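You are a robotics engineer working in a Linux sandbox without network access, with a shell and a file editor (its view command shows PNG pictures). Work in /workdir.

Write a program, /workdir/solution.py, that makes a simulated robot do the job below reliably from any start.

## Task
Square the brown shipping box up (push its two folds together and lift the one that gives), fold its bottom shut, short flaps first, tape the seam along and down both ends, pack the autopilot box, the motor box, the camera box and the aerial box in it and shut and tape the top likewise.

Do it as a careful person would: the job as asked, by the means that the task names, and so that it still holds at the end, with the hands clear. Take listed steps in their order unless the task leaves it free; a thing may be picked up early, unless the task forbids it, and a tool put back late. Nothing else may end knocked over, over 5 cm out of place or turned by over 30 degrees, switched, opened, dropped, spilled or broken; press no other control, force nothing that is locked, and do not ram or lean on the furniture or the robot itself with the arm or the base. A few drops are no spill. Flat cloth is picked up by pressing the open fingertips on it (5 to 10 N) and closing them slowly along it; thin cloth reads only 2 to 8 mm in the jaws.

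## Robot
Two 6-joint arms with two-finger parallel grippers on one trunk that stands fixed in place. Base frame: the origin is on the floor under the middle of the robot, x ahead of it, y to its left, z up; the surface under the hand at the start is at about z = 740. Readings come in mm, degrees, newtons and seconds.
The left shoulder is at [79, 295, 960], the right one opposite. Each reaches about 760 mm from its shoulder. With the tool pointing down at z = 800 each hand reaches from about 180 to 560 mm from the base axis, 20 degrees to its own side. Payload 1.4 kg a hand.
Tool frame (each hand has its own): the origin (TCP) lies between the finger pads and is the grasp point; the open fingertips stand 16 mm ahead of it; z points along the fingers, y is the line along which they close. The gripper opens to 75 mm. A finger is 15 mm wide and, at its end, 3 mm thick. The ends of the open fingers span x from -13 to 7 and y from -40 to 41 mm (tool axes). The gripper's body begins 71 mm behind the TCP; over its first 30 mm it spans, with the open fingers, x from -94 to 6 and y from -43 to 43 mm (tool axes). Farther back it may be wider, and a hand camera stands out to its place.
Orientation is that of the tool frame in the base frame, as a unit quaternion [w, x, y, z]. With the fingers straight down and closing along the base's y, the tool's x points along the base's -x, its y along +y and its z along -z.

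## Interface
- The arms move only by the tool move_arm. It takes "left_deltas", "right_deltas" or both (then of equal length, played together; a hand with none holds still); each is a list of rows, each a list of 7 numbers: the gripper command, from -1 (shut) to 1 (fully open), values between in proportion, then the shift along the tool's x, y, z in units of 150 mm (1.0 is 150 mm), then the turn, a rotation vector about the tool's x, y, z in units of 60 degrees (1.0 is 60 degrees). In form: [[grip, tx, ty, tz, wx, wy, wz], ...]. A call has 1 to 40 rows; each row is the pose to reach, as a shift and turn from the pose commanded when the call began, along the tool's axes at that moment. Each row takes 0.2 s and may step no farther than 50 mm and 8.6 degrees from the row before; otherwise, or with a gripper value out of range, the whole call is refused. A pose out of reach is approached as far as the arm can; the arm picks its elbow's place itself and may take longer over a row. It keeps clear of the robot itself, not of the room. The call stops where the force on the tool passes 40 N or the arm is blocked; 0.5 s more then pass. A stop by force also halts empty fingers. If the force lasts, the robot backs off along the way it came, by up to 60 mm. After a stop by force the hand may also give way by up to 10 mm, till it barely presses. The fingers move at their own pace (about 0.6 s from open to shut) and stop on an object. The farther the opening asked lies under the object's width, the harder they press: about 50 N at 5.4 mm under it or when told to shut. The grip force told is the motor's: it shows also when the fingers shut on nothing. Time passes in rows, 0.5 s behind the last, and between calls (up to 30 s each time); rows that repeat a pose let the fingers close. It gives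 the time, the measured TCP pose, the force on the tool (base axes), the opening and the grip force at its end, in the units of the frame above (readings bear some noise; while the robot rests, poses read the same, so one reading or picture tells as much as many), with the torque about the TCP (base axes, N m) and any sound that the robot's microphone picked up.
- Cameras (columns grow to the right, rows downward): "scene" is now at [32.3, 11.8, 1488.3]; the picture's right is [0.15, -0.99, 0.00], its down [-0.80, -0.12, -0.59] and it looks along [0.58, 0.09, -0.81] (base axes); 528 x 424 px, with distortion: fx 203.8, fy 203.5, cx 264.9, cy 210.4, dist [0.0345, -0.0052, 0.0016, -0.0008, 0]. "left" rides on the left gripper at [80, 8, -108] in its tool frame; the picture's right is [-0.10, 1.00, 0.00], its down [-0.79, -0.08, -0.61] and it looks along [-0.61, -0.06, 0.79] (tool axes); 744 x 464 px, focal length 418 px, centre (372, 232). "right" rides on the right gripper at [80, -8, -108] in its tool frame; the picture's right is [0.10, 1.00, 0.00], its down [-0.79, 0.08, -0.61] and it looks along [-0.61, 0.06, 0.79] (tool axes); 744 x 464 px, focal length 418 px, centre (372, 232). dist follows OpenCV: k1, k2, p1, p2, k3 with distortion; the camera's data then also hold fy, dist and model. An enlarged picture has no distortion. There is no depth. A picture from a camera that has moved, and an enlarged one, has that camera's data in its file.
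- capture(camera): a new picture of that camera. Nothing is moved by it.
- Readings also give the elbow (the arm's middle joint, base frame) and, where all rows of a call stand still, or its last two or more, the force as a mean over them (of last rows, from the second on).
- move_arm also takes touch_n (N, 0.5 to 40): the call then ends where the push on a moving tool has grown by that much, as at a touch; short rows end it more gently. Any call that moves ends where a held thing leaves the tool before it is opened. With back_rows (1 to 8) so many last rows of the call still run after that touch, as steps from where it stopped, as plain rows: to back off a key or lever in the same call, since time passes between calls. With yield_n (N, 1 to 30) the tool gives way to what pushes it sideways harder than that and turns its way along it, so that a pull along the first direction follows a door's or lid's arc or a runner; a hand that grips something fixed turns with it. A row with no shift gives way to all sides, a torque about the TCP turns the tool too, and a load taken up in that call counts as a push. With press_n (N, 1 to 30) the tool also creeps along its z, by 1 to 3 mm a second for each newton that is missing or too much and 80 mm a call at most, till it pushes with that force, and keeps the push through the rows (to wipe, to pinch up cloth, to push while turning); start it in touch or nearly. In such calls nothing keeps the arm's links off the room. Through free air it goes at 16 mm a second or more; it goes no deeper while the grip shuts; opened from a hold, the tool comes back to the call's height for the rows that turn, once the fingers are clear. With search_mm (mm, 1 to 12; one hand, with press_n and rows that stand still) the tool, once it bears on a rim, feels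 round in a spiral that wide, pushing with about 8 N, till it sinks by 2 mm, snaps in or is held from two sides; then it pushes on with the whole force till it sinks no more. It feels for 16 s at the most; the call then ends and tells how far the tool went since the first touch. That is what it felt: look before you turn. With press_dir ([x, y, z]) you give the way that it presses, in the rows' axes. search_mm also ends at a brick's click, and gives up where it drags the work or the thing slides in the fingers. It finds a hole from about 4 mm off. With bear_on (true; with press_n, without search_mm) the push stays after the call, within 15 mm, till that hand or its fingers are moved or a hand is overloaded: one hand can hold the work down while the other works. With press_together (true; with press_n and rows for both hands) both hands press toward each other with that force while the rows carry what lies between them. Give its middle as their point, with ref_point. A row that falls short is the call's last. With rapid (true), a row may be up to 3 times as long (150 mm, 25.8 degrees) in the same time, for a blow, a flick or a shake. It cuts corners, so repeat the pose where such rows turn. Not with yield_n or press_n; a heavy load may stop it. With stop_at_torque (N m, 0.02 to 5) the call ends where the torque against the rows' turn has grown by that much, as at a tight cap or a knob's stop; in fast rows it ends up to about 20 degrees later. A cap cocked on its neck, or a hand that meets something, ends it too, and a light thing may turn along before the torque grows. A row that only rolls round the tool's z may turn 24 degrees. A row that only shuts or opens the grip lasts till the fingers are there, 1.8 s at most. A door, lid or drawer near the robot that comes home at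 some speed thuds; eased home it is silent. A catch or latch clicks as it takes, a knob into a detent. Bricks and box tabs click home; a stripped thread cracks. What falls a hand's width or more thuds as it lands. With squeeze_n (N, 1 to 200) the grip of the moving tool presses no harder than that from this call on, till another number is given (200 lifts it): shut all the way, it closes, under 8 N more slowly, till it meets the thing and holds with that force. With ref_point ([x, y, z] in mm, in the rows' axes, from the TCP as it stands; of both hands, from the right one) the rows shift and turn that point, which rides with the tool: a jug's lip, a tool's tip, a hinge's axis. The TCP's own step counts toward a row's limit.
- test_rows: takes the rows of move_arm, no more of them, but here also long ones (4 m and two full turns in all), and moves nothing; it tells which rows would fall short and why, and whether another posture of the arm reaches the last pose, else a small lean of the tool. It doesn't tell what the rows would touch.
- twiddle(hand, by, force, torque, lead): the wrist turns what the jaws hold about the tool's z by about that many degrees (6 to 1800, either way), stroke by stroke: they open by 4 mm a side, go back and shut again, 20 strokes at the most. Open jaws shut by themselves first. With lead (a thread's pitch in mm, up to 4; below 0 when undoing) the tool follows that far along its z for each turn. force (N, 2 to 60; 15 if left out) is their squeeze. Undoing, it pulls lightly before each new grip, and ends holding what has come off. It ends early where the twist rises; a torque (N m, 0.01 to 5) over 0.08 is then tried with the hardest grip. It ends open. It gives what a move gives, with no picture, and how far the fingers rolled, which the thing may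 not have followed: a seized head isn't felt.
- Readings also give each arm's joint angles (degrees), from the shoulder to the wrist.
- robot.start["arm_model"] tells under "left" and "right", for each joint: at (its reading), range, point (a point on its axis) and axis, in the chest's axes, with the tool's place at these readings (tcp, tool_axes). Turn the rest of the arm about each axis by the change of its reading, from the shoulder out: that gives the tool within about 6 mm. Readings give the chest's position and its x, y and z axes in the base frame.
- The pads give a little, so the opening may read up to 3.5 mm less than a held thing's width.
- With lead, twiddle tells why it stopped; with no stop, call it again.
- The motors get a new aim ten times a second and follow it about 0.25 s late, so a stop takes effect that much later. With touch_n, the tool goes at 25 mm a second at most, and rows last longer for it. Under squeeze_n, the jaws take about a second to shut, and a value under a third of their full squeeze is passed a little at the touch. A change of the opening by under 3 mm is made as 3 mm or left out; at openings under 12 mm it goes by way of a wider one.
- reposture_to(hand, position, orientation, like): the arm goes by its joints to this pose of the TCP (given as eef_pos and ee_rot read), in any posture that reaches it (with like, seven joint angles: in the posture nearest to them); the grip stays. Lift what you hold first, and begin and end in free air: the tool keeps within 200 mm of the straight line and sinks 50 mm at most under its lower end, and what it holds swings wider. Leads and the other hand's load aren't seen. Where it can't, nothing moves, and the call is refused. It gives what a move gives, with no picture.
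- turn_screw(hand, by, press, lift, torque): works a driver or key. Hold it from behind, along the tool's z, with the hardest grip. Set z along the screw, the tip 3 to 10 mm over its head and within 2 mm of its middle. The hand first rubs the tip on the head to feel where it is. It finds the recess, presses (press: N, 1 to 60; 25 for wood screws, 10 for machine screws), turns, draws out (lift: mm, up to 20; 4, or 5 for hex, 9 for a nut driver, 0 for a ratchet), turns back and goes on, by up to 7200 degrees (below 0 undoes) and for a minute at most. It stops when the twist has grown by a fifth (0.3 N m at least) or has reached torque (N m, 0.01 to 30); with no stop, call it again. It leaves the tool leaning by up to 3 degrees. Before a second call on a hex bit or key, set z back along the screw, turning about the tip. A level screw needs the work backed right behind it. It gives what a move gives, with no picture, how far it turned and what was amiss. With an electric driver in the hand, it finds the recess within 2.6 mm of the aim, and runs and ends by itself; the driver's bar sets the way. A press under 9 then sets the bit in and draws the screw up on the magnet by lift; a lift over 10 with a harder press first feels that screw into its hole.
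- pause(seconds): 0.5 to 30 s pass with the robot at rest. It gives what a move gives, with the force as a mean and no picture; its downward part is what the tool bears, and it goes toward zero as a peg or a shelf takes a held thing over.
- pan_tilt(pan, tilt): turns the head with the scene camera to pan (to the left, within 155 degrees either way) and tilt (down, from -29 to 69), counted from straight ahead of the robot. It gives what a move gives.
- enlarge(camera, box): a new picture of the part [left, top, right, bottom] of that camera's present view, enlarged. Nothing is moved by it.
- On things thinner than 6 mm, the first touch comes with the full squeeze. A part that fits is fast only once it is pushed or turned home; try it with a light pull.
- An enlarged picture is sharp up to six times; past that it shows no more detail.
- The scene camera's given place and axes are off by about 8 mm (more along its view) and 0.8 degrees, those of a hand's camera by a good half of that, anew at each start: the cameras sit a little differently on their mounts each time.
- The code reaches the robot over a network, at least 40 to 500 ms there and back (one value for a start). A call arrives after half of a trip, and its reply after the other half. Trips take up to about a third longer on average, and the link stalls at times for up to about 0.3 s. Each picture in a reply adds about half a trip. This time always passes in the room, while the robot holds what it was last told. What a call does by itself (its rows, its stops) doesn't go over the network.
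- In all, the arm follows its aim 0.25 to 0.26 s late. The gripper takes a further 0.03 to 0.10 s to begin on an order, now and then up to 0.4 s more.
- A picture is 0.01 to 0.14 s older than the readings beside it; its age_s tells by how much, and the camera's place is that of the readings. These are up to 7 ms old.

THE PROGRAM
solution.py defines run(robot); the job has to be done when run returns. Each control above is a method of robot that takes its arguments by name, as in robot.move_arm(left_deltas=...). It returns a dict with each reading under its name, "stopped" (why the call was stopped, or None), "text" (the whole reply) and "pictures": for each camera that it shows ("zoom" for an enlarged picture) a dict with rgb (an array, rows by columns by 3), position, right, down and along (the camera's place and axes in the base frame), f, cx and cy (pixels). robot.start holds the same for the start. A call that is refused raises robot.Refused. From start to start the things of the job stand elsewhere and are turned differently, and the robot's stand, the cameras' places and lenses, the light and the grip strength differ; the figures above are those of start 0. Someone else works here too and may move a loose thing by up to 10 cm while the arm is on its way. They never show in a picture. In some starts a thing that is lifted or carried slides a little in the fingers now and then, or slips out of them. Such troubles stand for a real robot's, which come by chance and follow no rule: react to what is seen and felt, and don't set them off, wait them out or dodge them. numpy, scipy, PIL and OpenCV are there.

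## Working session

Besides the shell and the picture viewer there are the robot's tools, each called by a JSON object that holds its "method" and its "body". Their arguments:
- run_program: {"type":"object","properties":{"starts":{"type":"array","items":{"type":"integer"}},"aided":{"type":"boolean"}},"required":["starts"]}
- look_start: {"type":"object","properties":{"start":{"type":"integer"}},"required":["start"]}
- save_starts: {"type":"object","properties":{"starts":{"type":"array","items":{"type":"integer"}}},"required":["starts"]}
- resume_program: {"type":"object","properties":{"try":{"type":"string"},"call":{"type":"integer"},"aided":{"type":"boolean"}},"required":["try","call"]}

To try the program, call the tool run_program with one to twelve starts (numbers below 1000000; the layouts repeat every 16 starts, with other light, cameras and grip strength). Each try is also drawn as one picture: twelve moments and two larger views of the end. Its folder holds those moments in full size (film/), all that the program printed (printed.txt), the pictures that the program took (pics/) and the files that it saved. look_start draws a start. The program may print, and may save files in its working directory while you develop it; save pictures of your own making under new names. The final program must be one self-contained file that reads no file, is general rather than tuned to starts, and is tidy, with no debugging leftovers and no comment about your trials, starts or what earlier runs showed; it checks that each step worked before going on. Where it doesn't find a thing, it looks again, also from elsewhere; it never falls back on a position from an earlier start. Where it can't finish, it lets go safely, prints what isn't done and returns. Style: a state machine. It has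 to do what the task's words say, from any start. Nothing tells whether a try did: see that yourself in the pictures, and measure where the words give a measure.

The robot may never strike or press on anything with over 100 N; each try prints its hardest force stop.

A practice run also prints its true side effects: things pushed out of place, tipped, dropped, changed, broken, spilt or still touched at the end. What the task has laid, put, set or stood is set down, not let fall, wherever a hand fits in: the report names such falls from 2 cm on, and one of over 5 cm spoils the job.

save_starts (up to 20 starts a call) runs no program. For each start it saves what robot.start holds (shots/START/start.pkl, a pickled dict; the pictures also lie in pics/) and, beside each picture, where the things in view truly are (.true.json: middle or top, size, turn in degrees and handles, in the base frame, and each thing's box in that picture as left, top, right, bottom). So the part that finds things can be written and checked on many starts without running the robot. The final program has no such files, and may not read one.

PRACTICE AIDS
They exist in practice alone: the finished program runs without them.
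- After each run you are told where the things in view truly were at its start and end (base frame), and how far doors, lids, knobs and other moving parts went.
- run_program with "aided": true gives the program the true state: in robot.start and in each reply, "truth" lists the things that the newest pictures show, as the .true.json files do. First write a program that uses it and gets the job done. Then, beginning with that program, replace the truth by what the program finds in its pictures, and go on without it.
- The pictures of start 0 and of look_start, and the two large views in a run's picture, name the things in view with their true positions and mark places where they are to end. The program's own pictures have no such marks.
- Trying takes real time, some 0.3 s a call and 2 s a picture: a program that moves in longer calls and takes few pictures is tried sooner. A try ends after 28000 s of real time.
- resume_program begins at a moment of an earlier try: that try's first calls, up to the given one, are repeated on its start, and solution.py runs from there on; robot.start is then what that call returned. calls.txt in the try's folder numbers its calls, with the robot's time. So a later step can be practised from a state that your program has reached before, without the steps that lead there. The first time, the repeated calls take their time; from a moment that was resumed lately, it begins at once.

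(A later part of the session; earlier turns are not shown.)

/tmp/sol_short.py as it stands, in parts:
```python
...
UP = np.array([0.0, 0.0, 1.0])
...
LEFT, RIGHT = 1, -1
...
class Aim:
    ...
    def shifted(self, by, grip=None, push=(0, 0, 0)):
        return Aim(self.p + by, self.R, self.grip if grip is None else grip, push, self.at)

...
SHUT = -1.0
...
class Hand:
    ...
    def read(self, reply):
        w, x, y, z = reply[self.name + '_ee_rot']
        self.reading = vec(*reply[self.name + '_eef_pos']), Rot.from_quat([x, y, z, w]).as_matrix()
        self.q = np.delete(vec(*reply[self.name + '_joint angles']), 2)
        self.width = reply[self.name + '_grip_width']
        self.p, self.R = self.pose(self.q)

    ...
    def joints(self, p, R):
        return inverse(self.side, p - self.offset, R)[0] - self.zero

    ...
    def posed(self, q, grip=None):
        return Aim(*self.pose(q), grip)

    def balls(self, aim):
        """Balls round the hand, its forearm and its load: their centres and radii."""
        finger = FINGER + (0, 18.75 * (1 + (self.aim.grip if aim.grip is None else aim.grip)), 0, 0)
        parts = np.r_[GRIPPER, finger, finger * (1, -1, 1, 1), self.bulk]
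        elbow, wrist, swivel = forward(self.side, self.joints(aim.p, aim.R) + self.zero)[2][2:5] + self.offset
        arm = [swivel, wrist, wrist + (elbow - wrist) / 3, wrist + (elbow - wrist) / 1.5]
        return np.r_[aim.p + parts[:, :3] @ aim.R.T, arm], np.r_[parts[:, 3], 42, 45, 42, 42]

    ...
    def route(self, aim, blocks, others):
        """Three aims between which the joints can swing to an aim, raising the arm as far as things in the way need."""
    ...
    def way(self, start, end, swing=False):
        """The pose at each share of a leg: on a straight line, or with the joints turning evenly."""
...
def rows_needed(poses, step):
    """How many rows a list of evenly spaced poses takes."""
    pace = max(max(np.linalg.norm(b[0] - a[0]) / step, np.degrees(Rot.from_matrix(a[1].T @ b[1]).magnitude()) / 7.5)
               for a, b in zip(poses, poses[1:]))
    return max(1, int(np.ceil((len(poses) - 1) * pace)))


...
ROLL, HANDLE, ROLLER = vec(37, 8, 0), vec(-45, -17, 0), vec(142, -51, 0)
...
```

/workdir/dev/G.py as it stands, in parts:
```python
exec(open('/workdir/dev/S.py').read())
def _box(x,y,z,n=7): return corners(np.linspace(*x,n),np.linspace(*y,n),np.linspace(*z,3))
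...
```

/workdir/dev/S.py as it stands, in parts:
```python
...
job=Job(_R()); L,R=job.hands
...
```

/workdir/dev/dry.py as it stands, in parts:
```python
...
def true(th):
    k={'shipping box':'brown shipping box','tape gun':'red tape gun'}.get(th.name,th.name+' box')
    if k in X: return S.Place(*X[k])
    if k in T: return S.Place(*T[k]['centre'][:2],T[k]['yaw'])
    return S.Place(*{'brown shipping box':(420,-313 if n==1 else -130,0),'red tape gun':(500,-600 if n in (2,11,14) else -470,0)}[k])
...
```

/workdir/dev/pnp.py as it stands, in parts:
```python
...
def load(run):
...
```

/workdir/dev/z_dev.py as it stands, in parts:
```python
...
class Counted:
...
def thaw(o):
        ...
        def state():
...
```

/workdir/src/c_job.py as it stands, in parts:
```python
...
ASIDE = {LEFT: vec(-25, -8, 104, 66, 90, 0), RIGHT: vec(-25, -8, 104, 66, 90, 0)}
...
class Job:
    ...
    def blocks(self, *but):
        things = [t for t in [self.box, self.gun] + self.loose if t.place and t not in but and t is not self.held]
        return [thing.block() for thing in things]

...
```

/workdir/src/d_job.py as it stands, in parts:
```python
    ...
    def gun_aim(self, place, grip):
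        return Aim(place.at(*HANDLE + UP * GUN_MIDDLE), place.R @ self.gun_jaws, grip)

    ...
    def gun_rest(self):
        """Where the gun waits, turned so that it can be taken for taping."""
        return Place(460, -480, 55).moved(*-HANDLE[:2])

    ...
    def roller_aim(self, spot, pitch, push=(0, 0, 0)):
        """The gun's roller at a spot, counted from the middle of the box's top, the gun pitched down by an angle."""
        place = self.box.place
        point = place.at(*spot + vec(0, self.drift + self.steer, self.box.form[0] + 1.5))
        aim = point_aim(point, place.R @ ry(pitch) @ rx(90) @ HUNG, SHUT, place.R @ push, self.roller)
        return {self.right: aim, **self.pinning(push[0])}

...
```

```bash
cd /workdir; cat src/b_eye.py; cat dev/z_dev.py; cat dev/build.sh
```

```text
# ---------------------------------------------------------------- the things of the job

LENGTH, WIDTH, WALL, FLAP, CARD = 220.0, 150.0, 101.0, 76.0, 3.5
ITEMS = {'autopilot': ('blue', (95, 54, 30)), 'motor': ('red', (53, 53, 40)),
         'camera': ('yellow', (65, 45, 35)), 'aerial': ('green', (85, 36, 30))}
ROLL, HANDLE, ROLLER = vec(37, 8, 0), vec(-45, -17, 0), vec(142, -51, 0)
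GUN_MIDDLE = 29.0


def tube(place, shear, far):
    """The box on a long wall, whose middle is the place: its end walls raised by `shear`, its far flaps `far` long."""
    lower = corners((-LENGTH / 2, LENGTH / 2), (2 - WALL / 2 - FLAP, WALL / 2 + far - 2), (1,))
    return [place.all(np.r_[lower, lower + (WIDTH * cos(shear), 0, WIDTH * sin(shear) + CARD)])]


def carton(place, rim, short=0.0, right=0.0, left=0.0):
    """The box standing with its rim at this height, its short and its two long upper flaps turned in by these angles."""
    u, v, flap = LENGTH / 2, WIDTH / 2, FLAP - 2
    solids = [corners((-u, u), (-v, v), (0, rim))]
    for s, long in ((1, left), (-1, right)):
        solids.append(np.r_[corners((s * u,), (4 - v, v - 4), (rim - CARD,)),
                            corners((s * (u - flap * sin(short)),), (4 - v, v - 4), (rim - CARD + flap * cos(short),))])
        solids.append(np.r_[corners((4 - u, u - 4), (s * v,), (rim,)),
                            corners((4 - u, u - 4), (s * (v - flap * sin(long)),), (rim + flap * cos(long),))])
    return [place.all(solid) for solid in solids]


def cuboid(place, length, width, height, lift=0.0):
    return [place.all(corners((-length / 2, length / 2), (-width / 2, width / 2), (lift, lift + height)))]


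def gun(place):
    roll = [ROLL + (54.5 * cos(a), 54.5 * sin(a), z) for a in range(0, 360, 20) for z in (5, 53)]
    return [place.all(np.array(roll)), place.all(corners((-153, -23), (-28, -6), (4, 36)))]


class Thing:
    """A thing on the table: its outline is shape(place, *form), and it looks the same when turned by `period`."""

    def __init__(self, name, colour, shape, form=(), period=180):
        self.name, self.colour, self.shape, self.form, self.period = name, colour, shape, form, period
        self.place = None

    def solids(self, place=None):
        return self.shape(place or self.place, *self.form)

    def block(self, place=None):
        return Block(place or self.place, self.solids(place))


# ---------------------------------------------------------------- pictures

def tints(rgb):
    """Redness, yellowness and lightness of each pixel, as logarithms."""
    logs = np.log(cv2.GaussianBlur(np.asarray(rgb, np.float32), (0, 0), 0.8) + 6)
    return np.dstack([logs[..., 0] - logs[..., 1], logs[..., 1] - logs[..., 2], logs.mean(axis=2)])


def table_tint(picture):
    """The commonest light colour where a picture looks at the middle of the table."""
    view = View(picture, 0)
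    spots = np.int32(view.pixels(corners(range(330, 720, 14), range(-680, 400, 14), (TABLE,))))
    spots = spots[np.all((spots >= 0) & (spots < view.light.shape[::-1]), axis=1)]
    pixels = tints(picture['rgb'])[spots[:, 1], spots[:, 0]]
    pixels = pixels[(pixels[:, 2] > 4.2) & (pixels[:, 1] > 0.03)]
    if not len(pixels):
        raise Trouble('the table is not to be seen')
    alike = np.linalg.norm(pixels[:, None, :2] - pixels[:, :2], axis=2) < 0.04
    return np.median(pixels[alike[alike.sum(axis=1).argmax()]], axis=0)


class View:
    """An undistorted picture with its camera's place, and its pixels sorted by colour."""

    def __init__(self, picture, table, shift=(0, 0, 0), twist=np.eye(3)):
        self.origin = vec(*picture['position']) + shift
        self.axes = twist @ np.column_stack([picture['right'], picture['down'], picture['along']])
        self.f, self.centre = picture['f'], vec(picture['cx'], picture['cy'])
        red, yellow, self.light = np.moveaxis(tints(picture['rgb']) - table, 2, 0)
        self.warmth, self.hidden = red + yellow, np.zeros(red.shape, bool)
        self.colour = {'blue': yellow < -0.45, 'green': (red < -0.35) & (yellow > -0.45),
                       'red': (red > 0.4) & (yellow < 0.2), 'yellow': (yellow > 0.55) & (red < 0.19),
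                       'orange': (yellow > 0.38) & (red > 0.19), 'straw': (yellow > 0.28) & (red < yellow / 2),
                       'brown': (self.warmth > 0.14) & (red > 0.04) & (red < 0.4) & (yellow > 0.02) & (yellow < 0.38),
                       'beige': (np.hypot(red, yellow) < 0.1) & (self.light > -0.7)}
        self.colour['dark'] = (self.light < -0.6) & (np.abs(self.warmth + 0.15) < 0.25)

    def pixels(self, points):
        seen = (points - self.origin) @ self.axes
        return self.centre + self.f * seen[..., :2] / np.maximum(seen[..., 2:], 20.0)

    def on_level(self, pixel, z):
        ray = self.axes @ np.r_[(pixel - self.centre) / self.f, 1]
        return self.origin + ray * (z - self.origin[2]) / ray[2]

    def scale(self, point):
        """Pixels to a millimetre at a point."""
        return self.f / max((point - self.origin) @ self.axes[:, 2], 20.0)

    def sample(self, image, points):
        where = self.pixels(points).astype(np.float32)
        return cv2.remap(image.astype(np.float32), where[..., 0], where[..., 1], cv2.INTER_LINEAR)

    def cover(self, solids):
        mask = np.zeros(self.light.shape, np.uint8)
        for solid in solids:
            cv2.fillConvexPoly(mask, cv2.convexHull(np.int32(self.pixels(solid) * 16)), 1, shift=4)
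        return mask

    def hide_arms(self, hands):
        mask = self.hidden.astype(np.uint8)
        for h in hands:
            joints = forward(h.side, h.q + h.zero)[2][1:5] + h.offset
            for a, b, radius in zip(joints, joints[1:], (62, 56, 45)):
                ends = [tuple(int(v) for v in self.pixels(p)) for p in (a, b)]
                cv2.line(mask, *ends, 1, int(2 * radius * max(self.scale(a), self.scale(b))))
        self.hidden = mask > 0

    def hide(self, solids, margin):
        size = 2 * int(margin * self.scale(solids[0][0])) + 1
        self.hidden = self.hidden | (cv2.dilate(self.cover(solids), np.ones((size, size), np.uint8)) > 0)

    def any(self, *colours):
        return np.any([self.colour[c] for c in colours], axis=0)

    def votes(self, colour, scale):
        """For each pixel, how far it speaks for (up to 1) or against (down to -1) a thing of this colour."""
        printed = ('blue', 'green', 'red', 'yellow')
        if colour == 'brown':
            votes = np.where(self.any('brown', 'orange'), 1.0, np.where(self.any('dark', *printed), 0.0, -1.0))
        elif colour == 'orange':
            votes = np.where(self.any('orange', 'red'), 1.0, np.where(self.any('dark'), 0.0, -1.0))
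        else:
            own = cv2.morphologyEx(self.any(colour).astype(np.uint8), cv2.MORPH_OPEN, np.ones((2, 2)))
            near = cv2.distanceTransform(1 - own, cv2.DIST_L2, 3) < 20 * scale
            label = near & ((self.warmth < -0.13) | self.any('straw') & (colour == 'yellow'))
            votes = np.where(self.any(colour), 1.0, np.where(label, 0.7, -0.3))
            votes = np.where(self.any('beige', *(c for c in printed if c != colour)), -1.0, votes)
            votes = np.where(self.any('dark'), 0.0, votes)
            votes = np.where(binary_fill_holes(votes > 0), np.maximum(votes, 0.7), votes)
        return (votes * ~self.hidden).astype(np.float32)

    def fit(self, votes, shape, guess, steps):
        """The numbers for which the outline of shape(*numbers) takes in the most votes, by a pattern search."""
        def score(numbers):
            mask = self.cover(shape(*numbers))
            return cv2.mean(votes, mask)[0] * cv2.countNonZero(mask)

        best = vec(*guess)
        top, moves = score(best), [move for move in np.diag(vec(*steps)) if move.any()]
        moves += [a + s * b for i, a in enumerate(moves) for b in moves[:i] for s in (1, -1)]
        for size in (1, 0.5, 0.25, 0.12, 0.06):
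            for _ in range(15):
                before = top
                for trial in (s * size * move for move in moves for s in (1, -1)):
                    value = score(best + trial)
                    if value > top:
                        best, top = best + trial, value
                if top == before:
                    break
        return best, top

    def agreement(self, votes, solids):
        """How well an outline suits the votes, from 0 to 1: full inside, empty just outside, and mostly in sight."""
        inside = self.cover(solids)
        rim = int(2 * max(3, 8 * self.scale(solids[0].mean(axis=0))) + 1)
        around = cv2.dilate(inside, np.ones((rim, rim), np.uint8)) > inside
        inner = (inside > 0) & ~(cv2.erode(inside, np.ones((rim, rim), np.uint8)) > 0)
        good = np.sum(votes[inner] > 0) + np.sum(votes[around] < 0)
        bad = np.sum(votes[inner] < -0.5) + np.sum(votes[around] > 0)
        return good / max(good + bad, 0.4 * (inner.sum() + around.sum()), 1)

    def find(self, thing, seeds, loose=()):
        """The best fit of a thing from these places, with steps `loose` for its form: (agreement, place, form)."""
        def shape(x, y, yaw, *form):
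            return thing.shape(Place(x, y, yaw), *form)

        if not seeds:
            return 0.0, None, None
        votes = self.votes(thing.colour, self.scale(seeds[0].p))
        steps = (14, 14, 8) + (loose or (0,) * len(thing.form))
        fits = [self.fit(votes, shape, (s.x, s.y, s.yaw, *thing.form), steps) for s in seeds]
        best = max(fits, key=lambda fit: fit[1])[0]
        return self.agreement(votes, shape(*best)), Place(*best[:3]), tuple(best[3:])

    def blobs(self, colour, z, least):
        """The middles, at height z, of the patches of a colour that are over `least` mm2, largest first."""
        mask = cv2.morphologyEx((self.colour[colour] & ~self.hidden).astype(np.uint8), cv2.MORPH_CLOSE, np.ones((3, 3)))
        _, _, stats, middles = cv2.connectedComponentsWithStats(mask)
        points = [self.on_level(m, z) for m in middles[1:]]
        found = [(area / self.scale(p) ** 2, p) for area, p in zip(stats[1:, cv2.CC_STAT_AREA], points)]
        found.sort(key=lambda blob: -blob[0])
        return [p for area, p in found if area > least and 130 < p[0] < 850 and abs(p[1]) < 850]

    def patches(self, mask):
        """The outlines of a mask's larger patches, as they would lie on the table."""
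        outlines = cv2.findContours(mask.astype(np.uint8), cv2.RETR_EXTERNAL, cv2.CHAIN_APPROX_SIMPLE)[0]
        return [np.array([self.on_level(pixel, TABLE) for pixel in cv2.convexHull(outline)[:, 0]])
                for outline in outlines if 25 < cv2.contourArea(outline) < 1500]

    def fingertip(self, hand):
        """The pixel where the shut fingers of a hand end, or None."""
        tip, along = hand.point(), hand.R[:, 2]
        guess, scale = self.pixels(tip), self.scale(tip)
        ahead = unit(self.pixels(tip + along) - guess)
        grey = ((self.light < -0.45) & (self.warmth < 0.0) & (self.warmth > -0.5)).astype(np.uint8)
        labels = cv2.connectedComponents(cv2.morphologyEx(grey, cv2.MORPH_OPEN, np.ones((2, 2))))[1]
        root = labels[self.cover([hand.p + corners((-40, 0), (-12, 12), (-70, -45)) @ hand.R.T]) > 0]
        if not root.any():
            return None
        spots = np.argwhere(labels == np.bincount(root[root > 0]).argmax())[:, ::-1] - 0.5
        spots = spots[np.linalg.norm(spots - guess, axis=1) < 62 * scale]
        if len(spots) < 50:
            return None
        reach = spots @ ahead
        end = spots[reach > reach.max() - 2.0 * scale]
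        pointed = np.ptp(end @ (ahead[1], -ahead[0])) < 20 * scale and np.linalg.norm(end.mean(axis=0) - guess) < 48 * scale
        return end.mean(axis=0) + ahead * scale if pointed else None


USUAL_ERRORS = np.r_[5, 5, 6, 0.5, 0.5, 0.5, [0.6, 0.7, 0.7, 3, 2.3, 1.8, 2, 3, 2] * 2]


class Eye:
    """Takes pictures, and corrects the scene camera's place by where it has seen the fingertips."""

    def __init__(self, robot, hands):
        self.robot, self.hands = robot, hands
        self.shift, self.twist, self.tints, self.whole = np.zeros(3), np.eye(3), {}, None

    def turn(self, pan, tilt):
        """Turns the head to where it stays, and learns how the table looks to the cameras."""
        self.robot.pan_tilt(pan=pan, tilt=tilt)
        pictures = {camera: self.robot.capture(camera=camera)['pictures'][camera] for camera in ('scene', 'left')}
        self.tints = self.tints or {camera: table_tint(picture) for camera, picture in pictures.items()}
        self.whole = View(pictures['scene'], self.tints['scene'])

    def look(self, points, margin):
        """An enlarged scene picture that holds these points."""
        spots = self.whole.pixels(np.atleast_2d(points))
        size = vec(*self.whole.light.shape[::-1])
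        room = margin * self.whole.scale(np.atleast_2d(points).mean(axis=0))
        half = size * min(np.max((np.ptp(spots, axis=0) / 2 + room) / size), 0.5)
        middle = np.clip((spots.min(axis=0) + spots.max(axis=0)) / 2, half, size - half)
        reply = self.robot.enlarge(camera='scene', box=[int(v) for v in np.r_[middle - half, middle + half]])
        view = View(reply['pictures']['zoom'], self.tints['scene'], self.shift, self.twist)
        view.hide_arms(self.hands)
        return view

    def from_hand(self, hand):
        picture = self.robot.capture(camera=hand.name)['pictures'][hand.name]
        twist, lens = hand.R @ hand.reading[1].T, vec(*picture['position'])
        return View(picture, self.tints[hand.name], hand.p + twist @ (lens - hand.reading[0]) - lens, twist)

    def calibrate(self, sightings):
        """Fits the errors of the camera's place and of the arms' joints to sightings (view, hand, joint angles, pixel).

        An arm's readings are taken to be nearly right where its tool points down, straight ahead of the shoulder."""
        def arm(x, hand):
            zero, rest = np.split(x[6:].reshape(2, 9)[self.hands.index(hand)], [6])
            ahead = vec(400, 300 * hand.side, 800)
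            return zero, rest + ahead - forward(hand.side, inverse(hand.side, ahead, DOWN)[0] + zero)[0]

        def misses(x):
            twist, arms = Rot.from_rotvec(np.radians(x[3:6])).as_matrix(), {h: arm(x, h) for h in self.hands}
            errors = []
            for view, hand, q, pixel in sightings:
                p, R = forward(hand.side, q + arms[hand][0])[:2]
                seen = (p + R @ (1, 2 * hand.side, 15) + arms[hand][1] - view.origin - x[:3]) @ twist @ view.axes
                errors.append((seen[:2] - (pixel - view.centre) * seen[2] / view.f) / 1.5)
            return np.r_[np.ravel([e / (1 + e @ e / 4) ** 0.3 for e in errors]), x / USUAL_ERRORS]

        x = least_squares(misses, np.zeros(24)).x
        self.shift, self.twist = x[:3], Rot.from_rotvec(np.radians(x[3:6])).as_matrix()
        for hand in self.hands:
            hand.adjust(*arm(x, hand))

# ================================================================ development only
import base64, pickle, re, sys, traceback, zlib
np.set_printoptions(precision=1, suppress=True, linewidth=200)
_LOG, _ST = open('log.txt', 'w'), open('state.txt', 'w')
DEV = dict(n=0, t=0.0, truth={}, reply=None)


def log(*a):
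    s = ' '.join(str(x) for x in a)
    print(re.sub(r'-0\b(?!\.\d)', '0', re.sub(r' +', ' ', s.replace('. ', ' ').replace('.]', ']'))).replace('[ ', '['), file=_LOG, flush=True)


class Counted:
    def __init__(self, robot):
        self._r, self.start, self.Refused = robot, robot.start, robot.Refused

    def __getattr__(self, name):
        def call(**k):
            out = getattr(self._r, name)(**k)
            DEV['n'] += 1; DEV['t'] = out.get('clock', DEV['t']); DEV['reply'] = out
            odd = [l for l in out.get('text', '').splitlines() if re.search('short|reach|clear of|limit|slid|gave way|backed', l) and not out.get('stopped')]
            if odd: log('   TEXT #%d' % DEV['n'], ' | '.join(odd)[:260])
            if 'truth' in out:
                DEV['truth'] = {t['name'].replace('brown shipping box', 'B').replace(' flap', '').replace(' bottom', '_b').replace(' top', '_t'): t for t in out['truth']}
            return out
        return call


def freeze(o):
    if isinstance(o, np.ndarray): return ('nd', o.tolist(), str(o.dtype))
    if isinstance(o, np.generic): return o.item()
    if isinstance(o, (Place, Aim, Thing, Grasp)): return ('obj', type(o).__name__, freeze(vars(o)))
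    if isinstance(o, Stretch): return ('fn', next(k for k, v in globals().items() if v is o))
    if callable(o): return ('fn', o.__name__)
    if isinstance(o, dict): return {k: freeze(v) for k, v in o.items()}
    if isinstance(o, list): return [freeze(v) for v in o]
    if isinstance(o, tuple): return ('tu', [freeze(v) for v in o])
    return o


def thaw(o):
    if isinstance(o, dict): return {k: thaw(v) for k, v in o.items()}
    if isinstance(o, list): return [thaw(v) for v in o]
    if isinstance(o, tuple):
        if o[0] == 'nd': return np.array(o[1], o[2])
        if o[0] == 'fn': return globals()[o[1]]
        if o[0] == 'tu': return tuple(thaw(v) for v in o[1])
        x = object.__new__(globals()[o[1]]); vars(x).update(thaw(o[2])); return x
    return o


def dump(job, state):
    d = dict(job={k: v for k, v in vars(job).items() if k not in ('rig', 'left', 'right', 'hands', 'eye', 'held', 'visits') and not callable(v)},
             held=job.held and job.held.name, hands=[vars(h) for h in job.hands], eye={k: getattr(job.eye, k) for k in ('shift', 'twist', 'tints')})
    print(DEV['n'], state, base64.b64encode(zlib.compress(pickle.dumps(freeze(d), 2))).decode(), file=_ST, flush=True)


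def angles():
    return ' '.join('%s=%.0f' % (n[2:].replace(' wall', 'W'), t['now']) for n, t in sorted(DEV['truth'].items()) if abs(t.get('now', 0)) > 2.5 and n not in ('B back wall', 'B right wall'))


def true_place(thing):
    T = DEV['truth']
    if thing.name == 'shipping box':
        if thing.shape is carton:
            t = T.get('B inside'); b = T.get('B')
            if t: return Place(*t['top'][:2], t['yaw'])
            return None
        t = T.get('B')
    else:
        t = T.get(next((k for k in T if 'tape gun' in k), '') if thing.name == 'tape gun' else thing.name + ' box')
    return t and Place(*t['centre'][:2], t['yaw'])


def instrument(job):
    rig = job.rig
    go, glance, find, cal, tipf = rig.go, job.glance, View.find, job.eye.calibrate, View.fingertip

    def go2(*legs, **k):
        ok = go(*legs, **k)
        fr = [f for f in traceback.extract_stack()[:-1] if f.name not in ('do', 'travel', 'go2', 'approach')][-1]
        used = [h for h in job.hands if any(h in getattr(l, 'aims', l) for l in legs)]
        r = DEV['reply']
        if fr.name == 'press_roller':
            st = sys._getframe(1).f_locals['stretch']; e = job.right.error() @ job.box.place.R
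            log('     roll #%d' % DEV['n'], 's%.0f' % job.progress(st), 'e', np.round(e), 'd%.0f%+.0f' % (job.drift, job.steer), 'y%.0f' % job.yielded, 'F', np.round(np.array(r['right_contact_force']) @ job.box.place.R), rig.heard.replace('heard: ', '!'), sys._getframe(3).f_code.co_name if sys._getframe(2).f_code.co_name != 'roll' else '') if rig.heard or sys._getframe(2).f_code.co_name != 'roll' or abs(e @ st.inward) > 3 else 0
        elif fr.name not in ('settle', 'park', 'stand_aside') or not ok or rig.heard: log('    .%s:%d #%d t%.0f' % (fr.name, fr.lineno, DEV['n'], DEV['t']), *('%s%s e%s r%.0f F%s w%.0f' % (h.name[0].upper(), np.round(h.point(h.aim.at)), np.round(h.error()), np.degrees(Rot.from_matrix(h.R.T @ h.aim.R).magnitude()), np.round(r[h.name + '_contact_force']), h.width) for h in used),
            rig.heard.replace('heard: ', '!'), '' if ok else 'STOP ' + str(rig.stopped)[:200])
        return ok

    def snap(tag='', cams=()):
        job.eye.look(np.concatenate(job.box.solids()), 90)
        r = DEV['reply']
        log('   snap #%d' % DEV['n'], tag, angles(), {k: DEV['truth']['B'].get(k) for k in ('centre', 'yaw', 'tilt')} if 'B' in DEV['truth'] else '', *('q%s T%s' % (np.round(h.q), r[h.name + '_torque']) for h in job.hands if h.name + '_torque' in r))
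        for c in cams: rig.robot.capture(camera=c)
    globals()['snap'] = snap

    def find2(self, thing, seeds, loose=()):
        out = find(self, thing, seeds, loose)
        DEV['fit'] = out; DEV['agree'] = DEV.get('agree', []) + [round(float(out[0]), 2)]
        return out

    def glance2(thing, *a, **k):
        DEV['agree'] = []
        ok = glance(thing, *a, **k)
        p, t = thing.place, true_place(thing)
        err = 'err(%.0f %.0f %.0f)' % (p.x - t.x, p.y - t.y, wrap(p.yaw - t.yaw, min(thing.period, 180))) if t else ''
        log('  see #%d' % DEV['n'], thing.name.split()[0], 'ok' if ok else 'NO', DEV['agree'], '(%.0f %.0f %.0f)' % (p.x, p.y, p.yaw), np.round(thing.form) if thing is job.box else '', err, angles() if thing is job.box else '')
        return ok

    def confirm2(thing, hand=job.left):
        DEV['agree'] = []; was = thing.place
        try: return confirm(thing)
        finally:
            p, t = DEV['fit'][1], true_place(thing)
            log('  hand #%d' % DEV['n'], thing.name.split()[0], DEV['agree'], 'vs scene (%.0f %.0f %.0f)' % (p.x - was.x, p.y - was.y, wrap(p.yaw - was.yaw, 180)), t and 'err(%.0f %.0f %.0f)' % (p.x - t.x, p.y - t.y, wrap(p.yaw - t.yaw, thing.period)))
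    confirm, job.sight = job.sight, confirm2

    def cal2(s):
        cal(s)
        e = job.eye
        tips = [h.posed(q).point() for v, h, q, px in s]
        res = [(v.pixels(v.origin + (t - v.origin - e.shift) @ e.twist) - px) / v.scale(t) for (v, h, q, px), t in zip(s, tips)]
        pickle.dump([(dict(origin=v.origin, axes=v.axes, f=v.f, centre=v.centre), h.side, q, px) for v, h, q, px in s], open('cal.pkl', 'wb'))
        log('  cal', len(s), 'shift', e.shift, 'twist', np.degrees(Rot.from_matrix(e.twist).as_rotvec()), 'zero', *(h.zero for h in job.hands), 'off', *(h.offset for h in job.hands), 'res', np.round(np.ravel(res)))

    def tip2(self, hand):
        px = tipf(self, hand)
        log('    tip #%d' % DEV['n'], hand.name, px, None if px is None else (px - self.pixels(hand.point())) / self.scale(hand.point()))
        return px

    rig.go, job.glance, View.find, job.eye.calibrate, View.fingertip = go2, glance2, find2, cal2, tip2

    def staged(name, fn):
        def state():
            if name in STOP_AT and DEV.setdefault('seen', {}).get(name, 0) >= STOP_AT[name]:
                dump(job, name); log('== stop before', name, '#%d t%.0f' % (DEV['n'], DEV['t'])); return None
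            DEV.setdefault('seen', {})[name] = DEV.get('seen', {}).get(name, 0) + 1
            dump(job, name); log('== %s #%d t%.0f' % (name, DEV['n'], DEV['t']))
            try:
                return fn()
            except Exception as e:
                log('!! %s' % type(e).__name__, str(e)[:250], [(f.name, f.lineno) for f in traceback.extract_tb(e.__traceback__)][1:])
                if DEV.setdefault('tr', []).append(1) or len(DEV['tr']) > STOP_AT.get('!', 99): return None
                raise
        return state
    for name in STATES:
        if hasattr(job, name): setattr(job, name, staged(name, getattr(job, name)))


STATES = 'calibrate survey clear drag square check_square overbend stand check_stand short_flaps ready_gun swivel long_flaps hold tape tape_seam tape_end turn turn_over check_over pack stow_gun finish let_go'.split()


def run(robot):
    job = Job(Counted(robot)); state = 'calibrate'
    if robot.start.get('clock', 0) > 1:
        R = [(r, thaw(pickle.loads(zlib.decompress(base64.b64decode(r[2]))))) for r in RESUME]
        r, d = min(R, key=lambda r: sum(np.linalg.norm(v['reading'][0] - h.reading[0]) for h, v in zip(job.hands, r[1]['hands'])))
        DEV['n'], state = int(r[0]), r[1]
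        vars(job).update(d['job']); vars(job.eye).update(d['eye'])
        job.held = next((t for t in job.loose + [job.gun, job.box] if t.name == d['held']), None)
        for h, v in zip(job.hands, d['hands']): vars(h).update(v); h.bulk = np.reshape(h.bulk, (-1, 4))
        job.eye.tints.setdefault('left', job.eye.tints['scene']); job.eye.turn(*HEAD)
        if not isinstance(job.taping, dict): job.taping = {'bottom': job.taping, 'top': Place(450, -115, -36)}
        for k, v in vars(Job(robot)).items(): vars(job).setdefault(k, v)
    instrument(job)
    job.run(state)
    log('== end #%d t%.0f' % (DEV['n'], DEV['t']))
#!/bin/bash
# build.sh final | build.sh "{'stand':0}" [TRY:CALL[:STATE] ...]
cd /workdir
cat src/*.py > solution.py
if [ "$1" != final ]; then
  echo "STOP_AT = ${1:-{\}}" >> solution.py; shift
  echo "RESUME = []" >> solution.py
  for a in "$@"; do IFS=: read t c s <<< "$a"; l=($(grep "^$c " runs/$t/state.txt | tail -1)); [ -z "${l[2]}" ] && echo NO STATE $a
    echo "RESUME += [('${l[0]}', '${s:-${l[1]}}', '${l[2]}')]" >> solution.py; done
  cat dev/z_dev.py >> solution.py
fi
python3 -m py_compile solution.py
```

```bash
cd /workdir; ls runs/076_start19; tail -30 runs/076_start19/log.txt | cut -c1-260; tail -12 runs/076_start19/calls.txt | cut -c1-200
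```

```text
calls.txt
film
film.png
log.txt
pics
printed.txt
solution.py
state.txt
 roll #301 s71 e [19 -1 0] d14+1 y-2 F [2 0 3] !rip 
 .tape_seam:1704 #302 t509 L[387 173 995] e[-2 1 -2] r0 F[0 -1 -1] w0 
 .withdraw:874 #303 t512 L[308 413 996] e[1 0 -1] r1 F[-2 -1 -2] w0 
 roll #306 s89 e [16 -1 0] d14+1 y-3 F [1 2 4] !rip 
 roll #309 s107 e [13 -3 0] d14+2 y-3 F [2 3 5] !rip 
 roll #312 s124 e [11 -4 0] d14+3 y-3 F [1 0 4] !rip 
 roll #316 s144 e [11 -5 1] d14+4 y-4 F [2 1 3] !rip 
 roll #320 s162 e [13 -7 0] d14+6 y-5 F [1 -1 4] !rip 
 roll #323 s178 e [12 -9 -1] d14+7 y-7 F [1 0 4] !rip 
 roll #328 s201 e [14 -11 0] d14+10 y-6 F [2 -2 3] !rip 
== tape_end #328 t537
 .tape_end:1714 #329 t539 R[352 62 908] e[2 -2 2] r1 F[0 0 -2] w22 
 .tape_end:1716 #330 t543 L[453 9 950] e[-1 2 2] r0 F[-2 1 -1] w0 
 .tape_end:1719 #334 t548 L[455 5 918] e[1 -2 0] r1 F[2 1 14] w0 
 .land:1645 #335 t549 L[455 5 918] e[1 -2 0] r1 F[2 0 14] w0 R[355 47 905] e[3 -3 0] r1 F[0 4 -5] w22 
 roll #338 s-4 e [-2 1 4] d14+0 y0 F [-5 0 -5] tape_end
 roll #339 s-5 e [1 1 5] d14+0 y-2 F [-5 0 -2] !rip tape_end
 roll #340 s-6 e [2 0 6] d14+0 y-1 F [-9 0 -3] tape_end
 roll #343 s2 e [-1 6 13] d14-2 y2 F [-9 0 -2] !rip 
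 roll #347 s22 e [-1 7 13] d14-4 y2 F [-9 -1 -3] !rip 
 snap #348 near back_b=90 front_b=90 leftW=88 left_b=96 right_b=92 {'centre': [410.0, -107.0, 866.0], 'yaw': -34.0, 'tilt': 90}
 .tape_end:1726 #349 t564 L[452 5 918] e[-2 -2 -1] r1 F[-2 0 12] w0 R[369 38 886] e[2 5 6] r1 F[-2 3 -5] w22 !rip 
 .tape_end:1726 #350 t564 L[452 5 918] e[-2 -2 0] r1 F[-1 0 11] w0 R[367 38 886] e[1 5 6] r1 F[-5 2 -7] w22 !snap 
 .tape_end:1727 #351 t566 L[453 4 918] e[-1 -3 0] r1 F[-3 1 11] w0 R[340 52 885] e[-1 0 0] r1 F[0 -3 -4] w22 
 .tape_end:1729 #352 t568 L[455 4 952] e[1 -3 3] r2 F[4 0 1] w0 
 .withdraw:874 #353 t572 L[309 412 998] e[2 -1 1] r0 F[1 0 0] w0 
 .tape_end:1731 #354 t573 R[339 59 968] e[1 5 5] r1 F[0 4 -4] w22 
 .leave_gun:1571 #355 t582 R[484 -482 856] e[0 0 0] r0 F[-2 3 0] w0 !thud STOP stopped in row 40 (right hand): the held thing left the tool; the commanded pose is now the measured one
!! Trouble a move was stopped: stopped in row 40 (right hand): the held thing left the tool; the commanded pose is now the measured one [('tape_end', 1733), ('leave_gun', 1571), ('travel', 866), ('travel', 409), ('do', 395)]
== end #355 t582
344 558.5 s move_arm
345 559.5 s move_arm
346 560.5 s move_arm
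347 561.5 s move_arm
348 561.8 s enlarge
349 563.5 s move_arm
350 564.5 s move_arm
351 566.1 s move_arm
352 567.8 s move_arm
353 571.6 s move_arm
354 573.0 s move_arm
355 582.2 s move_arm
```

```bash
cd /workdir; ls runs/076_start19/film; cat runs/076_start19/printed.txt | tail -5 | cut -c1-300; cat dev/S.py
```

```text
00_394s.png
01_399s.png
02_422s.png
03_422s.png
04_445s.png
05_470s.png
06_495s.png
07_522s.png
08_550s.png
09_550s.png
10_582s.png
11_582s.png
import glob,pickle,json
exec(''.join(open(f).read() for f in sorted(glob.glob('/workdir/src/*.py'))))
np.set_printoptions(precision=0,suppress=True,linewidth=200)
class _R:
    start=pickle.load(open('/workdir/shots/3/start.pkl','rb'))
job=Job(_R()); L,R=job.hands
def lw(h,a): return '%s%s%.0f'%(h.name[0],h.joints(a.p,a.R),h.leeway(a))
```

View /workdir/runs/076_start19/film.png

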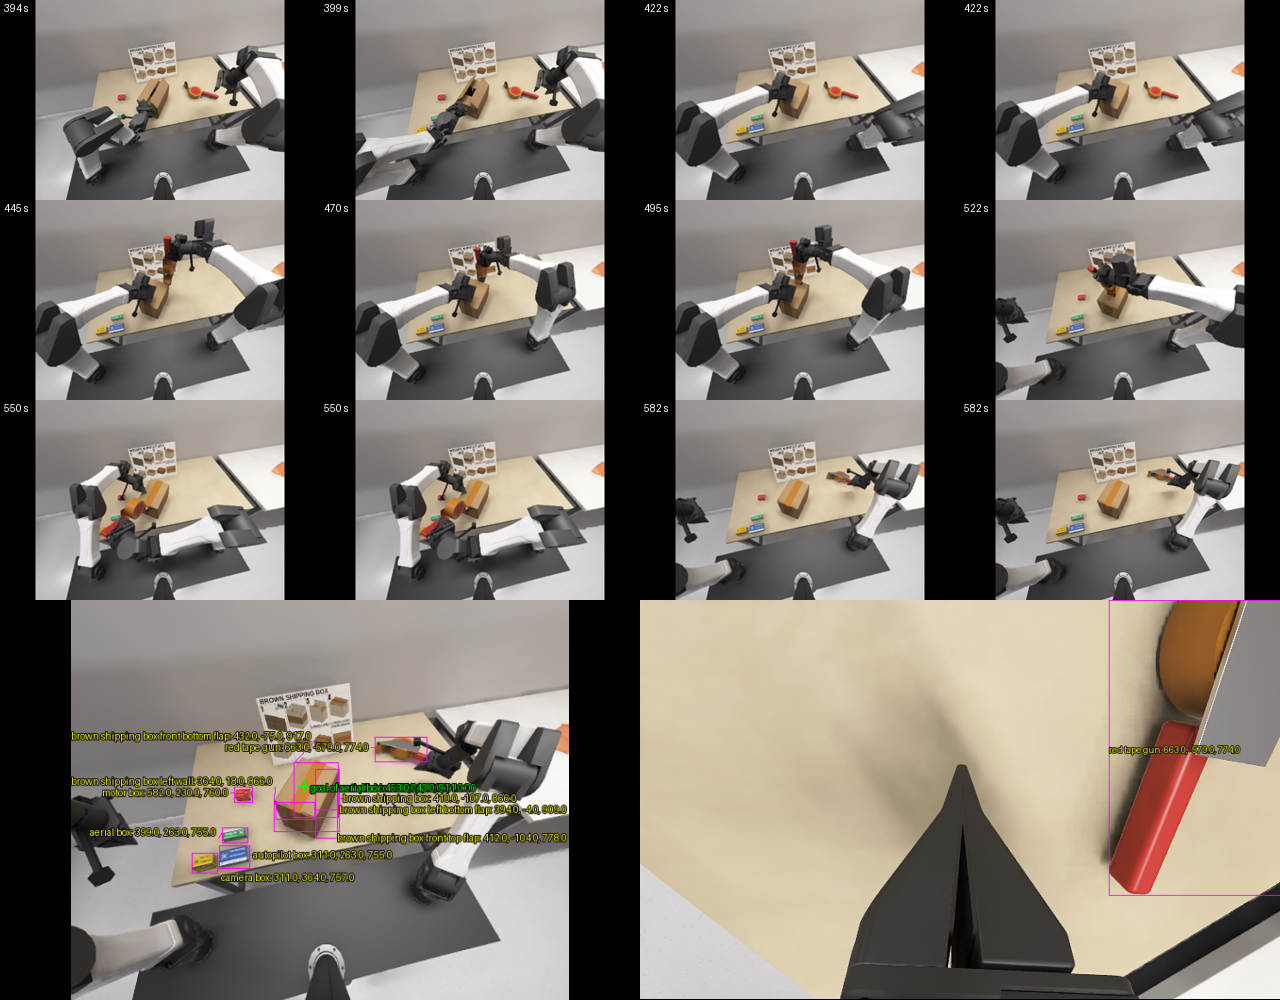

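```bash
cd /workdir; cat > /tmp/t1.py <<'E'
exec(open('/workdir/dev/S.py').read())
import base64,zlib
src=open('/workdir/dev/z_dev.py').read()
exec(src[src.index('def thaw'):src.index('def dump')])
l=[x for x in open('runs/076_start19/state.txt') if x.startswith('328 ')][0].split()
d=thaw(pickle.loads(zlib.decompress(base64.b64decode(l[2]))))
vars(job).update(d['job']); job.held=job.gun
for h,v in zip(job.hands,d['hands']): vars(h).update(v); h.bulk=np.reshape(h.bulk,(-1,4))
job.pin=None
R.aim=job.roller_aim((-152,0,45),50)[R]; L.aim=L.posed(ASIDE[LEFT],SHUT)
down=job.gun_aim(job.gun_rest(),SHUT).shifted(UP*40)
rt=[R.aim]+R.route(down,job.blocks(),[L.balls(L.aim)])
k=0
for a,b in zip(rt,rt[1:]):
    w=R.way(a,b,True); n=rows_needed([w(s) for s in np.linspace(0,1,9)],40)
    for s in np.arange(1,n+1)/n:
        p,M=w(s); k+=1
        G=M@job.gun_jaws.T
        print(k,p,R.joints(p,M),'cen',p+G@(-HANDLE),'roller',p+G@(ROLLER-HANDLE),'gz',np.round(G[:,2]*10))
E
python3 /tmp/t1.py
```

```text
1 [ 265.  112. 1161.] [ 76.  -1. 102.   4. 122. -36.] cen [ 297.   86. 1136.] roller [334.  54. 993.] gz [-6. -8.  0.]
2 [ 262.  100. 1186.] [ 76.  -5. 102.   4. 122. -36.] cen [ 294.   76. 1160.] roller [ 333.   51. 1016.] gz [-6. -8. -0.]
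3 [ 258.   87. 1210.] [ 76.  -8. 102.   4. 122. -36.] cen [ 291.   64. 1184.] roller [ 332.   48. 1039.] gz [-6. -8. -1.]
4 [ 279.   79. 1203.] [ 72.  -8. 102.   5. 121. -32.] cen [ 309.   55. 1174.] roller [ 341.   41. 1028.] gz [-7. -7. -1.]
5 [ 298.   70. 1197.] [ 69.  -7. 101.   7. 119. -28.] cen [ 326.   45. 1165.] roller [ 348.   35. 1016.] gz [-7. -7. -1.]
6 [ 318.   59. 1190.] [ 65.  -7. 101.   9. 118. -24.] cen [ 342.   35. 1156.] roller [ 355.   28. 1006.] gz [-7. -7. -0.]
7 [ 336.   47. 1183.] [ 61.  -6. 100.  10. 116. -19.] cen [ 357.   23. 1148.] roller [361.  22. 997.] gz [-8. -6. -0.]
8 [ 354.   35. 1177.] [ 58.  -5.  99.  12. 115. -15.] cen [ 371.   11. 1139.] roller [367.  15. 988.] gz [-8. -6.  0.]
9 [ 371.   21. 1171.] [ 54.  -5.  99.  13. 114. -11.] cen [ 385.   -3. 1131.] roller [372.   9. 981.] gz [-8. -6.  0.]
10 [ 387.    6. 1165.] [ 50.  -4.  98.  15. 112.  -7.] cen [ 397.  -16. 1123.] roller [377.   3. 975.] gz [-9. -5.  1.]
11 [ 402.  -10. 1159.] [ 47.  -4.  97.  17. 111.  -3.] cen [ 409.  -31. 1116.] roller [382.  -4. 970.] gz [-9. -5.  1.]
12 [ 417.  -27. 1153.] [ 43.  -3.  97.  18. 109.   1.] cen [ 420.  -46. 1109.] roller [387. -10. 966.] gz [-9. -4.  1.]
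13 [ 430.  -45. 1148.] [ 40.  -3.  96.  20. 108.   6.] cen [ 430.  -61. 1103.] roller [392. -15. 964.] gz [-9. -4.  1.]
14 [ 442.  -63. 1143.] [ 36.  -2.  95.  22. 106.  10.] cen [ 438.  -77. 1097.] roller [397. -21. 963.] gz [-9. -3.  2.]
15 [ 453.  -82. 1138.] [ 32.  -2.  95.  23. 105.  14.] cen [ 447.  -93. 1092.] roller [403. -27. 963.] gz [-9. -2.  2.]
16 [ 463. -102. 1134.] [ 29.  -1.  94.  25. 103.  18.] cen [ 454. -109. 1087.] roller [409. -32. 965.] gz [-10.  -2.   2.]
17 [ 472. -122. 1129.] [ 25.  -1.  94.  27. 102.  22.] cen [ 460. -126. 1083.] roller [416. -39. 968.] gz [-10.  -1.   3.]
18 [ 480. -143. 1126.] [ 21.  -0.  93.  28. 101.  26.] cen [ 466. -143. 1080.] roller [424. -45. 972.] gz [-10.  -1.   3.]
19 [ 487. -164. 1122.] [18.  0. 92. 30. 99. 31.] cen [ 471. -160. 1077.] roller [433. -52. 978.] gz [-9. -0.  3.]
20 [ 493. -185. 1119.] [14.  1. 92. 32. 98. 35.] cen [ 476. -177. 1074.] roller [443. -61. 984.] gz [-9.  0.  4.]
21 [ 497. -207. 1116.] [11.  2. 91. 33. 96. 39.] cen [ 480. -195. 1073.] roller [454. -70. 992.] gz [-9.  1.  4.]
22 [ 501. -230. 1113.] [ 7.  2. 90. 35. 95. 43.] cen [ 483. -212. 1072.] roller [ 465.  -80. 1001.] gz [-9.  1.  4.]
23 [ 503. -252. 1111.] [ 3.  3. 90. 37. 93. 47.] cen [ 486. -230. 1071.] roller [ 478.  -93. 1010.] gz [-9.  2.  5.]
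24 [ 505. -275. 1109.] [-0.  3. 89. 38. 92. 51.] cen [ 488. -249. 1072.] roller [ 491. -107. 1021.] gz [-8.  2.  5.]
25 [ 505. -298. 1107.] [-4.  4. 88. 40. 90. 56.] cen [ 490. -268. 1072.] roller [ 504. -123. 1032.] gz [-8.  2.  5.]
26 [ 504. -321. 1106.] [-8.  4. 88. 42. 89. 60.] cen [ 491. -287. 1073.] roller [ 518. -142. 1044.] gz [-8.  3.  6.]
27 [ 502. -344. 1104.] [-11.   5.  87.  43.  88.  64.] cen [ 492. -307. 1075.] roller [ 531. -163. 1055.] gz [-7.  3.  6.]
28 [ 498. -367. 1103.] [-15.   5.  86.  45.  86.  68.] cen [ 492. -327. 1077.] roller [ 545. -186. 1068.] gz [-7.  3.  6.]
29 [ 494. -390. 1103.] [-18.   6.  86.  46.  85.  72.] cen [ 491. -348. 1079.] roller [ 557. -213. 1080.] gz [-7.  3.  7.]
30 [ 488. -413. 1102.] [-22.   6.  85.  48.  83.  76.] cen [ 489. -370. 1082.] roller [ 568. -241. 1092.] gz [-6.  3.  7.]
31 [ 481. -437. 1101.] [-26.   7.  85.  50.  82.  81.] cen [ 487. -392. 1085.] roller [ 578. -273. 1103.] gz [-6.  3.  7.]
32 [ 473. -459. 1101.] [-29.   7.  84.  51.  80.  85.] cen [ 483. -414. 1088.] roller [ 586. -307. 1115.] gz [-6.  3.  8.]
33 [ 463. -482. 1101.] [-33.   8.  83.  53.  79.  89.] cen [ 478. -437. 1091.] roller [ 591. -344. 1125.] gz [-5.  3.  8.]
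34 [ 472. -488. 1065.] [-33.  13.  83.  53.  79.  89.] cen [ 486. -442. 1056.] roller [ 601. -350. 1087.] gz [-5.  3.  8.]
35 [ 478. -492. 1029.] [-33.  18.  83.  53.  79.  89.] cen [ 491. -446. 1021.] roller [ 609. -355. 1048.] gz [-4.  3.  9.]
36 [ 481. -494.  992.] [-33.  22.  83.  53.  79.  89.] cen [ 494. -448.  985.] roller [ 613. -358. 1008.] gz [-3.  2.  9.]
37 [ 482. -494.  955.] [-33.  27.  83.  53.  79.  89.] cen [ 495. -448.  949.] roller [ 615. -360.  968.] gz [-3.  2.  9.]
38 [ 480. -493.  917.] [-33.  32.  83.  53.  79.  89.] cen [ 493. -447.  914.] roller [ 614. -359.  927.] gz [-2.  1. 10.]
39 [ 476. -490.  881.] [-33.  37.  83.  53.  79.  89.] cen [ 488. -444.  878.] roller [ 611. -357.  887.] gz [-1.  1. 10.]
40 [ 469. -486.  844.] [-33.  41.  83.  53.  79.  89.] cen [ 481. -439.  843.] roller [ 604. -352.  848.] gz [-1.  0. 10.]
41 [ 460. -480.  809.] [-33.  46.  83.  53.  79.  89.] cen [ 472. -433.  809.] roller [ 595. -346.  809.] gz [-0.  0. 10.]
```

```bash
cd /workdir; ls runs/076_start19/pics | head -40; grep -n "take_gun\|see #\|== " runs/076_start19/log.txt | cut -c1-200
```

```text
266_scene.json
266_scene.png
267_left.json
267_left.png
269_zoom.json
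269_zoom.png
271_zoom.json
271_zoom.png
280_zoom.json
280_zoom.png
284_zoom.json
284_zoom.png
286_zoom.json
286_zoom.png
394_zoom.json
394_zoom.png
1:== hold #227 t399
3: see #229 shipping ok [0.95] (459 -42 -35) [177 90 42 42] err(4 0 0) front_b=42 front_t=4 leftW=88 left_b=96 right_b=93
5: see #231 shipping NO [0.94] (459 -42 -35) [177 90 42 42] err(4 0 0) back_b=42 front_b=42 front_t=4 leftW=88 left_b=96 right_b=93
8: see #240 shipping ok [0.94] (456 -41 -35) [177 90 90 90] err(3 1 -1) back_b=90 front_b=90 front_t=5 leftW=88 left_b=96 right_b=93
9:== tape #240 t419
11: see #243 tape ok [0.87] (474 -443 57) 
12: .take_gun:1554 #244 t427 R[458 -496 813] e[0 2 1] r0 F[-4 2 0] w60 
13: see #245 tape NO [0.86] (474 -443 57) err(1 -4 3) 
14: .take_gun:1556 #247 t430 R[465 -489 754] e[0 -2 1] r0 F[0 -1 1] w60 
15: .take_gun:1559 #248 t432 R[464 -488 753] e[-1 0 -1] r0 F[-1 -1 2] w22 
16: .take_gun:1566 #249 t433 R[468 -487 798] e[3 0 4] r1 F[0 -2 -5] w22 
33:== tape_seam #277 t481
51:== tape_end #328 t537
70:== end #355 t582
```

```bash
cd /workdir; python3 - <<'E'
import json,glob
f=sorted(glob.glob('shots/3/pics/*scene*.true.json'))[0]
d=json.load(open(f))
d=d if isinstance(d,list) else d.get('things',d)
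for t in d:
    if 'gun' in t['name'] or 'motor' in t['name']: print(t)
E
cat dev/ed.py; cat dev/x.sh
```

```text
{'name': 'motor box', 'centre': [576.0, 230.0, 760.0], 'size': [55.0, 50.0, 40.0], 'yaw': 79.0, 'tilt': 0, 'foot_top_z': [740.0, 780.0], 'box': [199, 175, 216, 191]}
A,B,C,D,M,Z='src/a_arm.py','src/b_eye.py','src/c_job.py','src/d_job.py','src/e_main.py','dev/z_dev.py'
import os; os.chdir('/workdir')
def sub(f,a,b):
    s=open(f).read(); assert s.count(a)==1,(f,s.count(a),a); open(f,'w').write(s.replace(a,b))
def fn(f,name,new):
    """replace a method by new text"""
    import re
    s=open(f).read(); m=re.search(r'^( *)(@staticmethod\n *)?def %s\(.*\n'%name,s,re.M); assert m,name
    ind=len(m.group(1)); e=re.search(r'\n+(?= {0,%d}\S)|\Z'%ind,s[m.end():])
    open(f,'w').write(s[:m.start()]+new.strip('\n')+s[m.end()+e.start():])
#!/bin/bash
cd /workdir; dev/build.sh "{}"; cat $1 >> solution.py; python3 -m py_compile solution.py
```

```bash
cd /workdir; python3 - <<'E'
import json,glob
for f in sorted(glob.glob('shots/[0-3]/pics/*.true.json')):
    d=json.load(open(f))
    for t in d:
        if 'gun' in t['name']: print(f,t)
E
```

```text
Traceback (most recent call last):
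  File "<stdin>", line 5, in <module>
TypeError: string indices must be integers, not 'str'
```

```bash
cd /workdir; python3 - <<'E'
import json,glob
for f in sorted(glob.glob('shots/[0-3]/pics/*.true.json')):
    d=json.load(open(f))
    for t in d['things']:
        if 'gun' in t['name']: print(f,t)
E
```

```text
shots/1/pics/000_left.true.json {'name': 'red tape gun', 'centre': [420.0, -653.0, 769.0], 'size': [307.0, 125.0, 58.0], 'yaw': -20.0, 'tilt': 0, 'foot_top_z': [740.0, 798.0], 'handles': [[326.0, -637.0, 769.0]]}
shots/1/pics/000_right.true.json {'name': 'red tape gun', 'centre': [420.0, -653.0, 769.0], 'size': [307.0, 125.0, 58.0], 'yaw': -20.0, 'tilt': 0, 'foot_top_z': [740.0, 798.0], 'handles': [[326.0, -637.0, 769.0]]}
shots/1/pics/000_scene.true.json {'name': 'red tape gun', 'centre': [420.0, -653.0, 769.0], 'size': [307.0, 125.0, 58.0], 'yaw': -20.0, 'tilt': 0, 'foot_top_z': [740.0, 798.0], 'handles': [[326.0, -637.0, 769.0]], 'box': [359, 128, 399, 192]}
```

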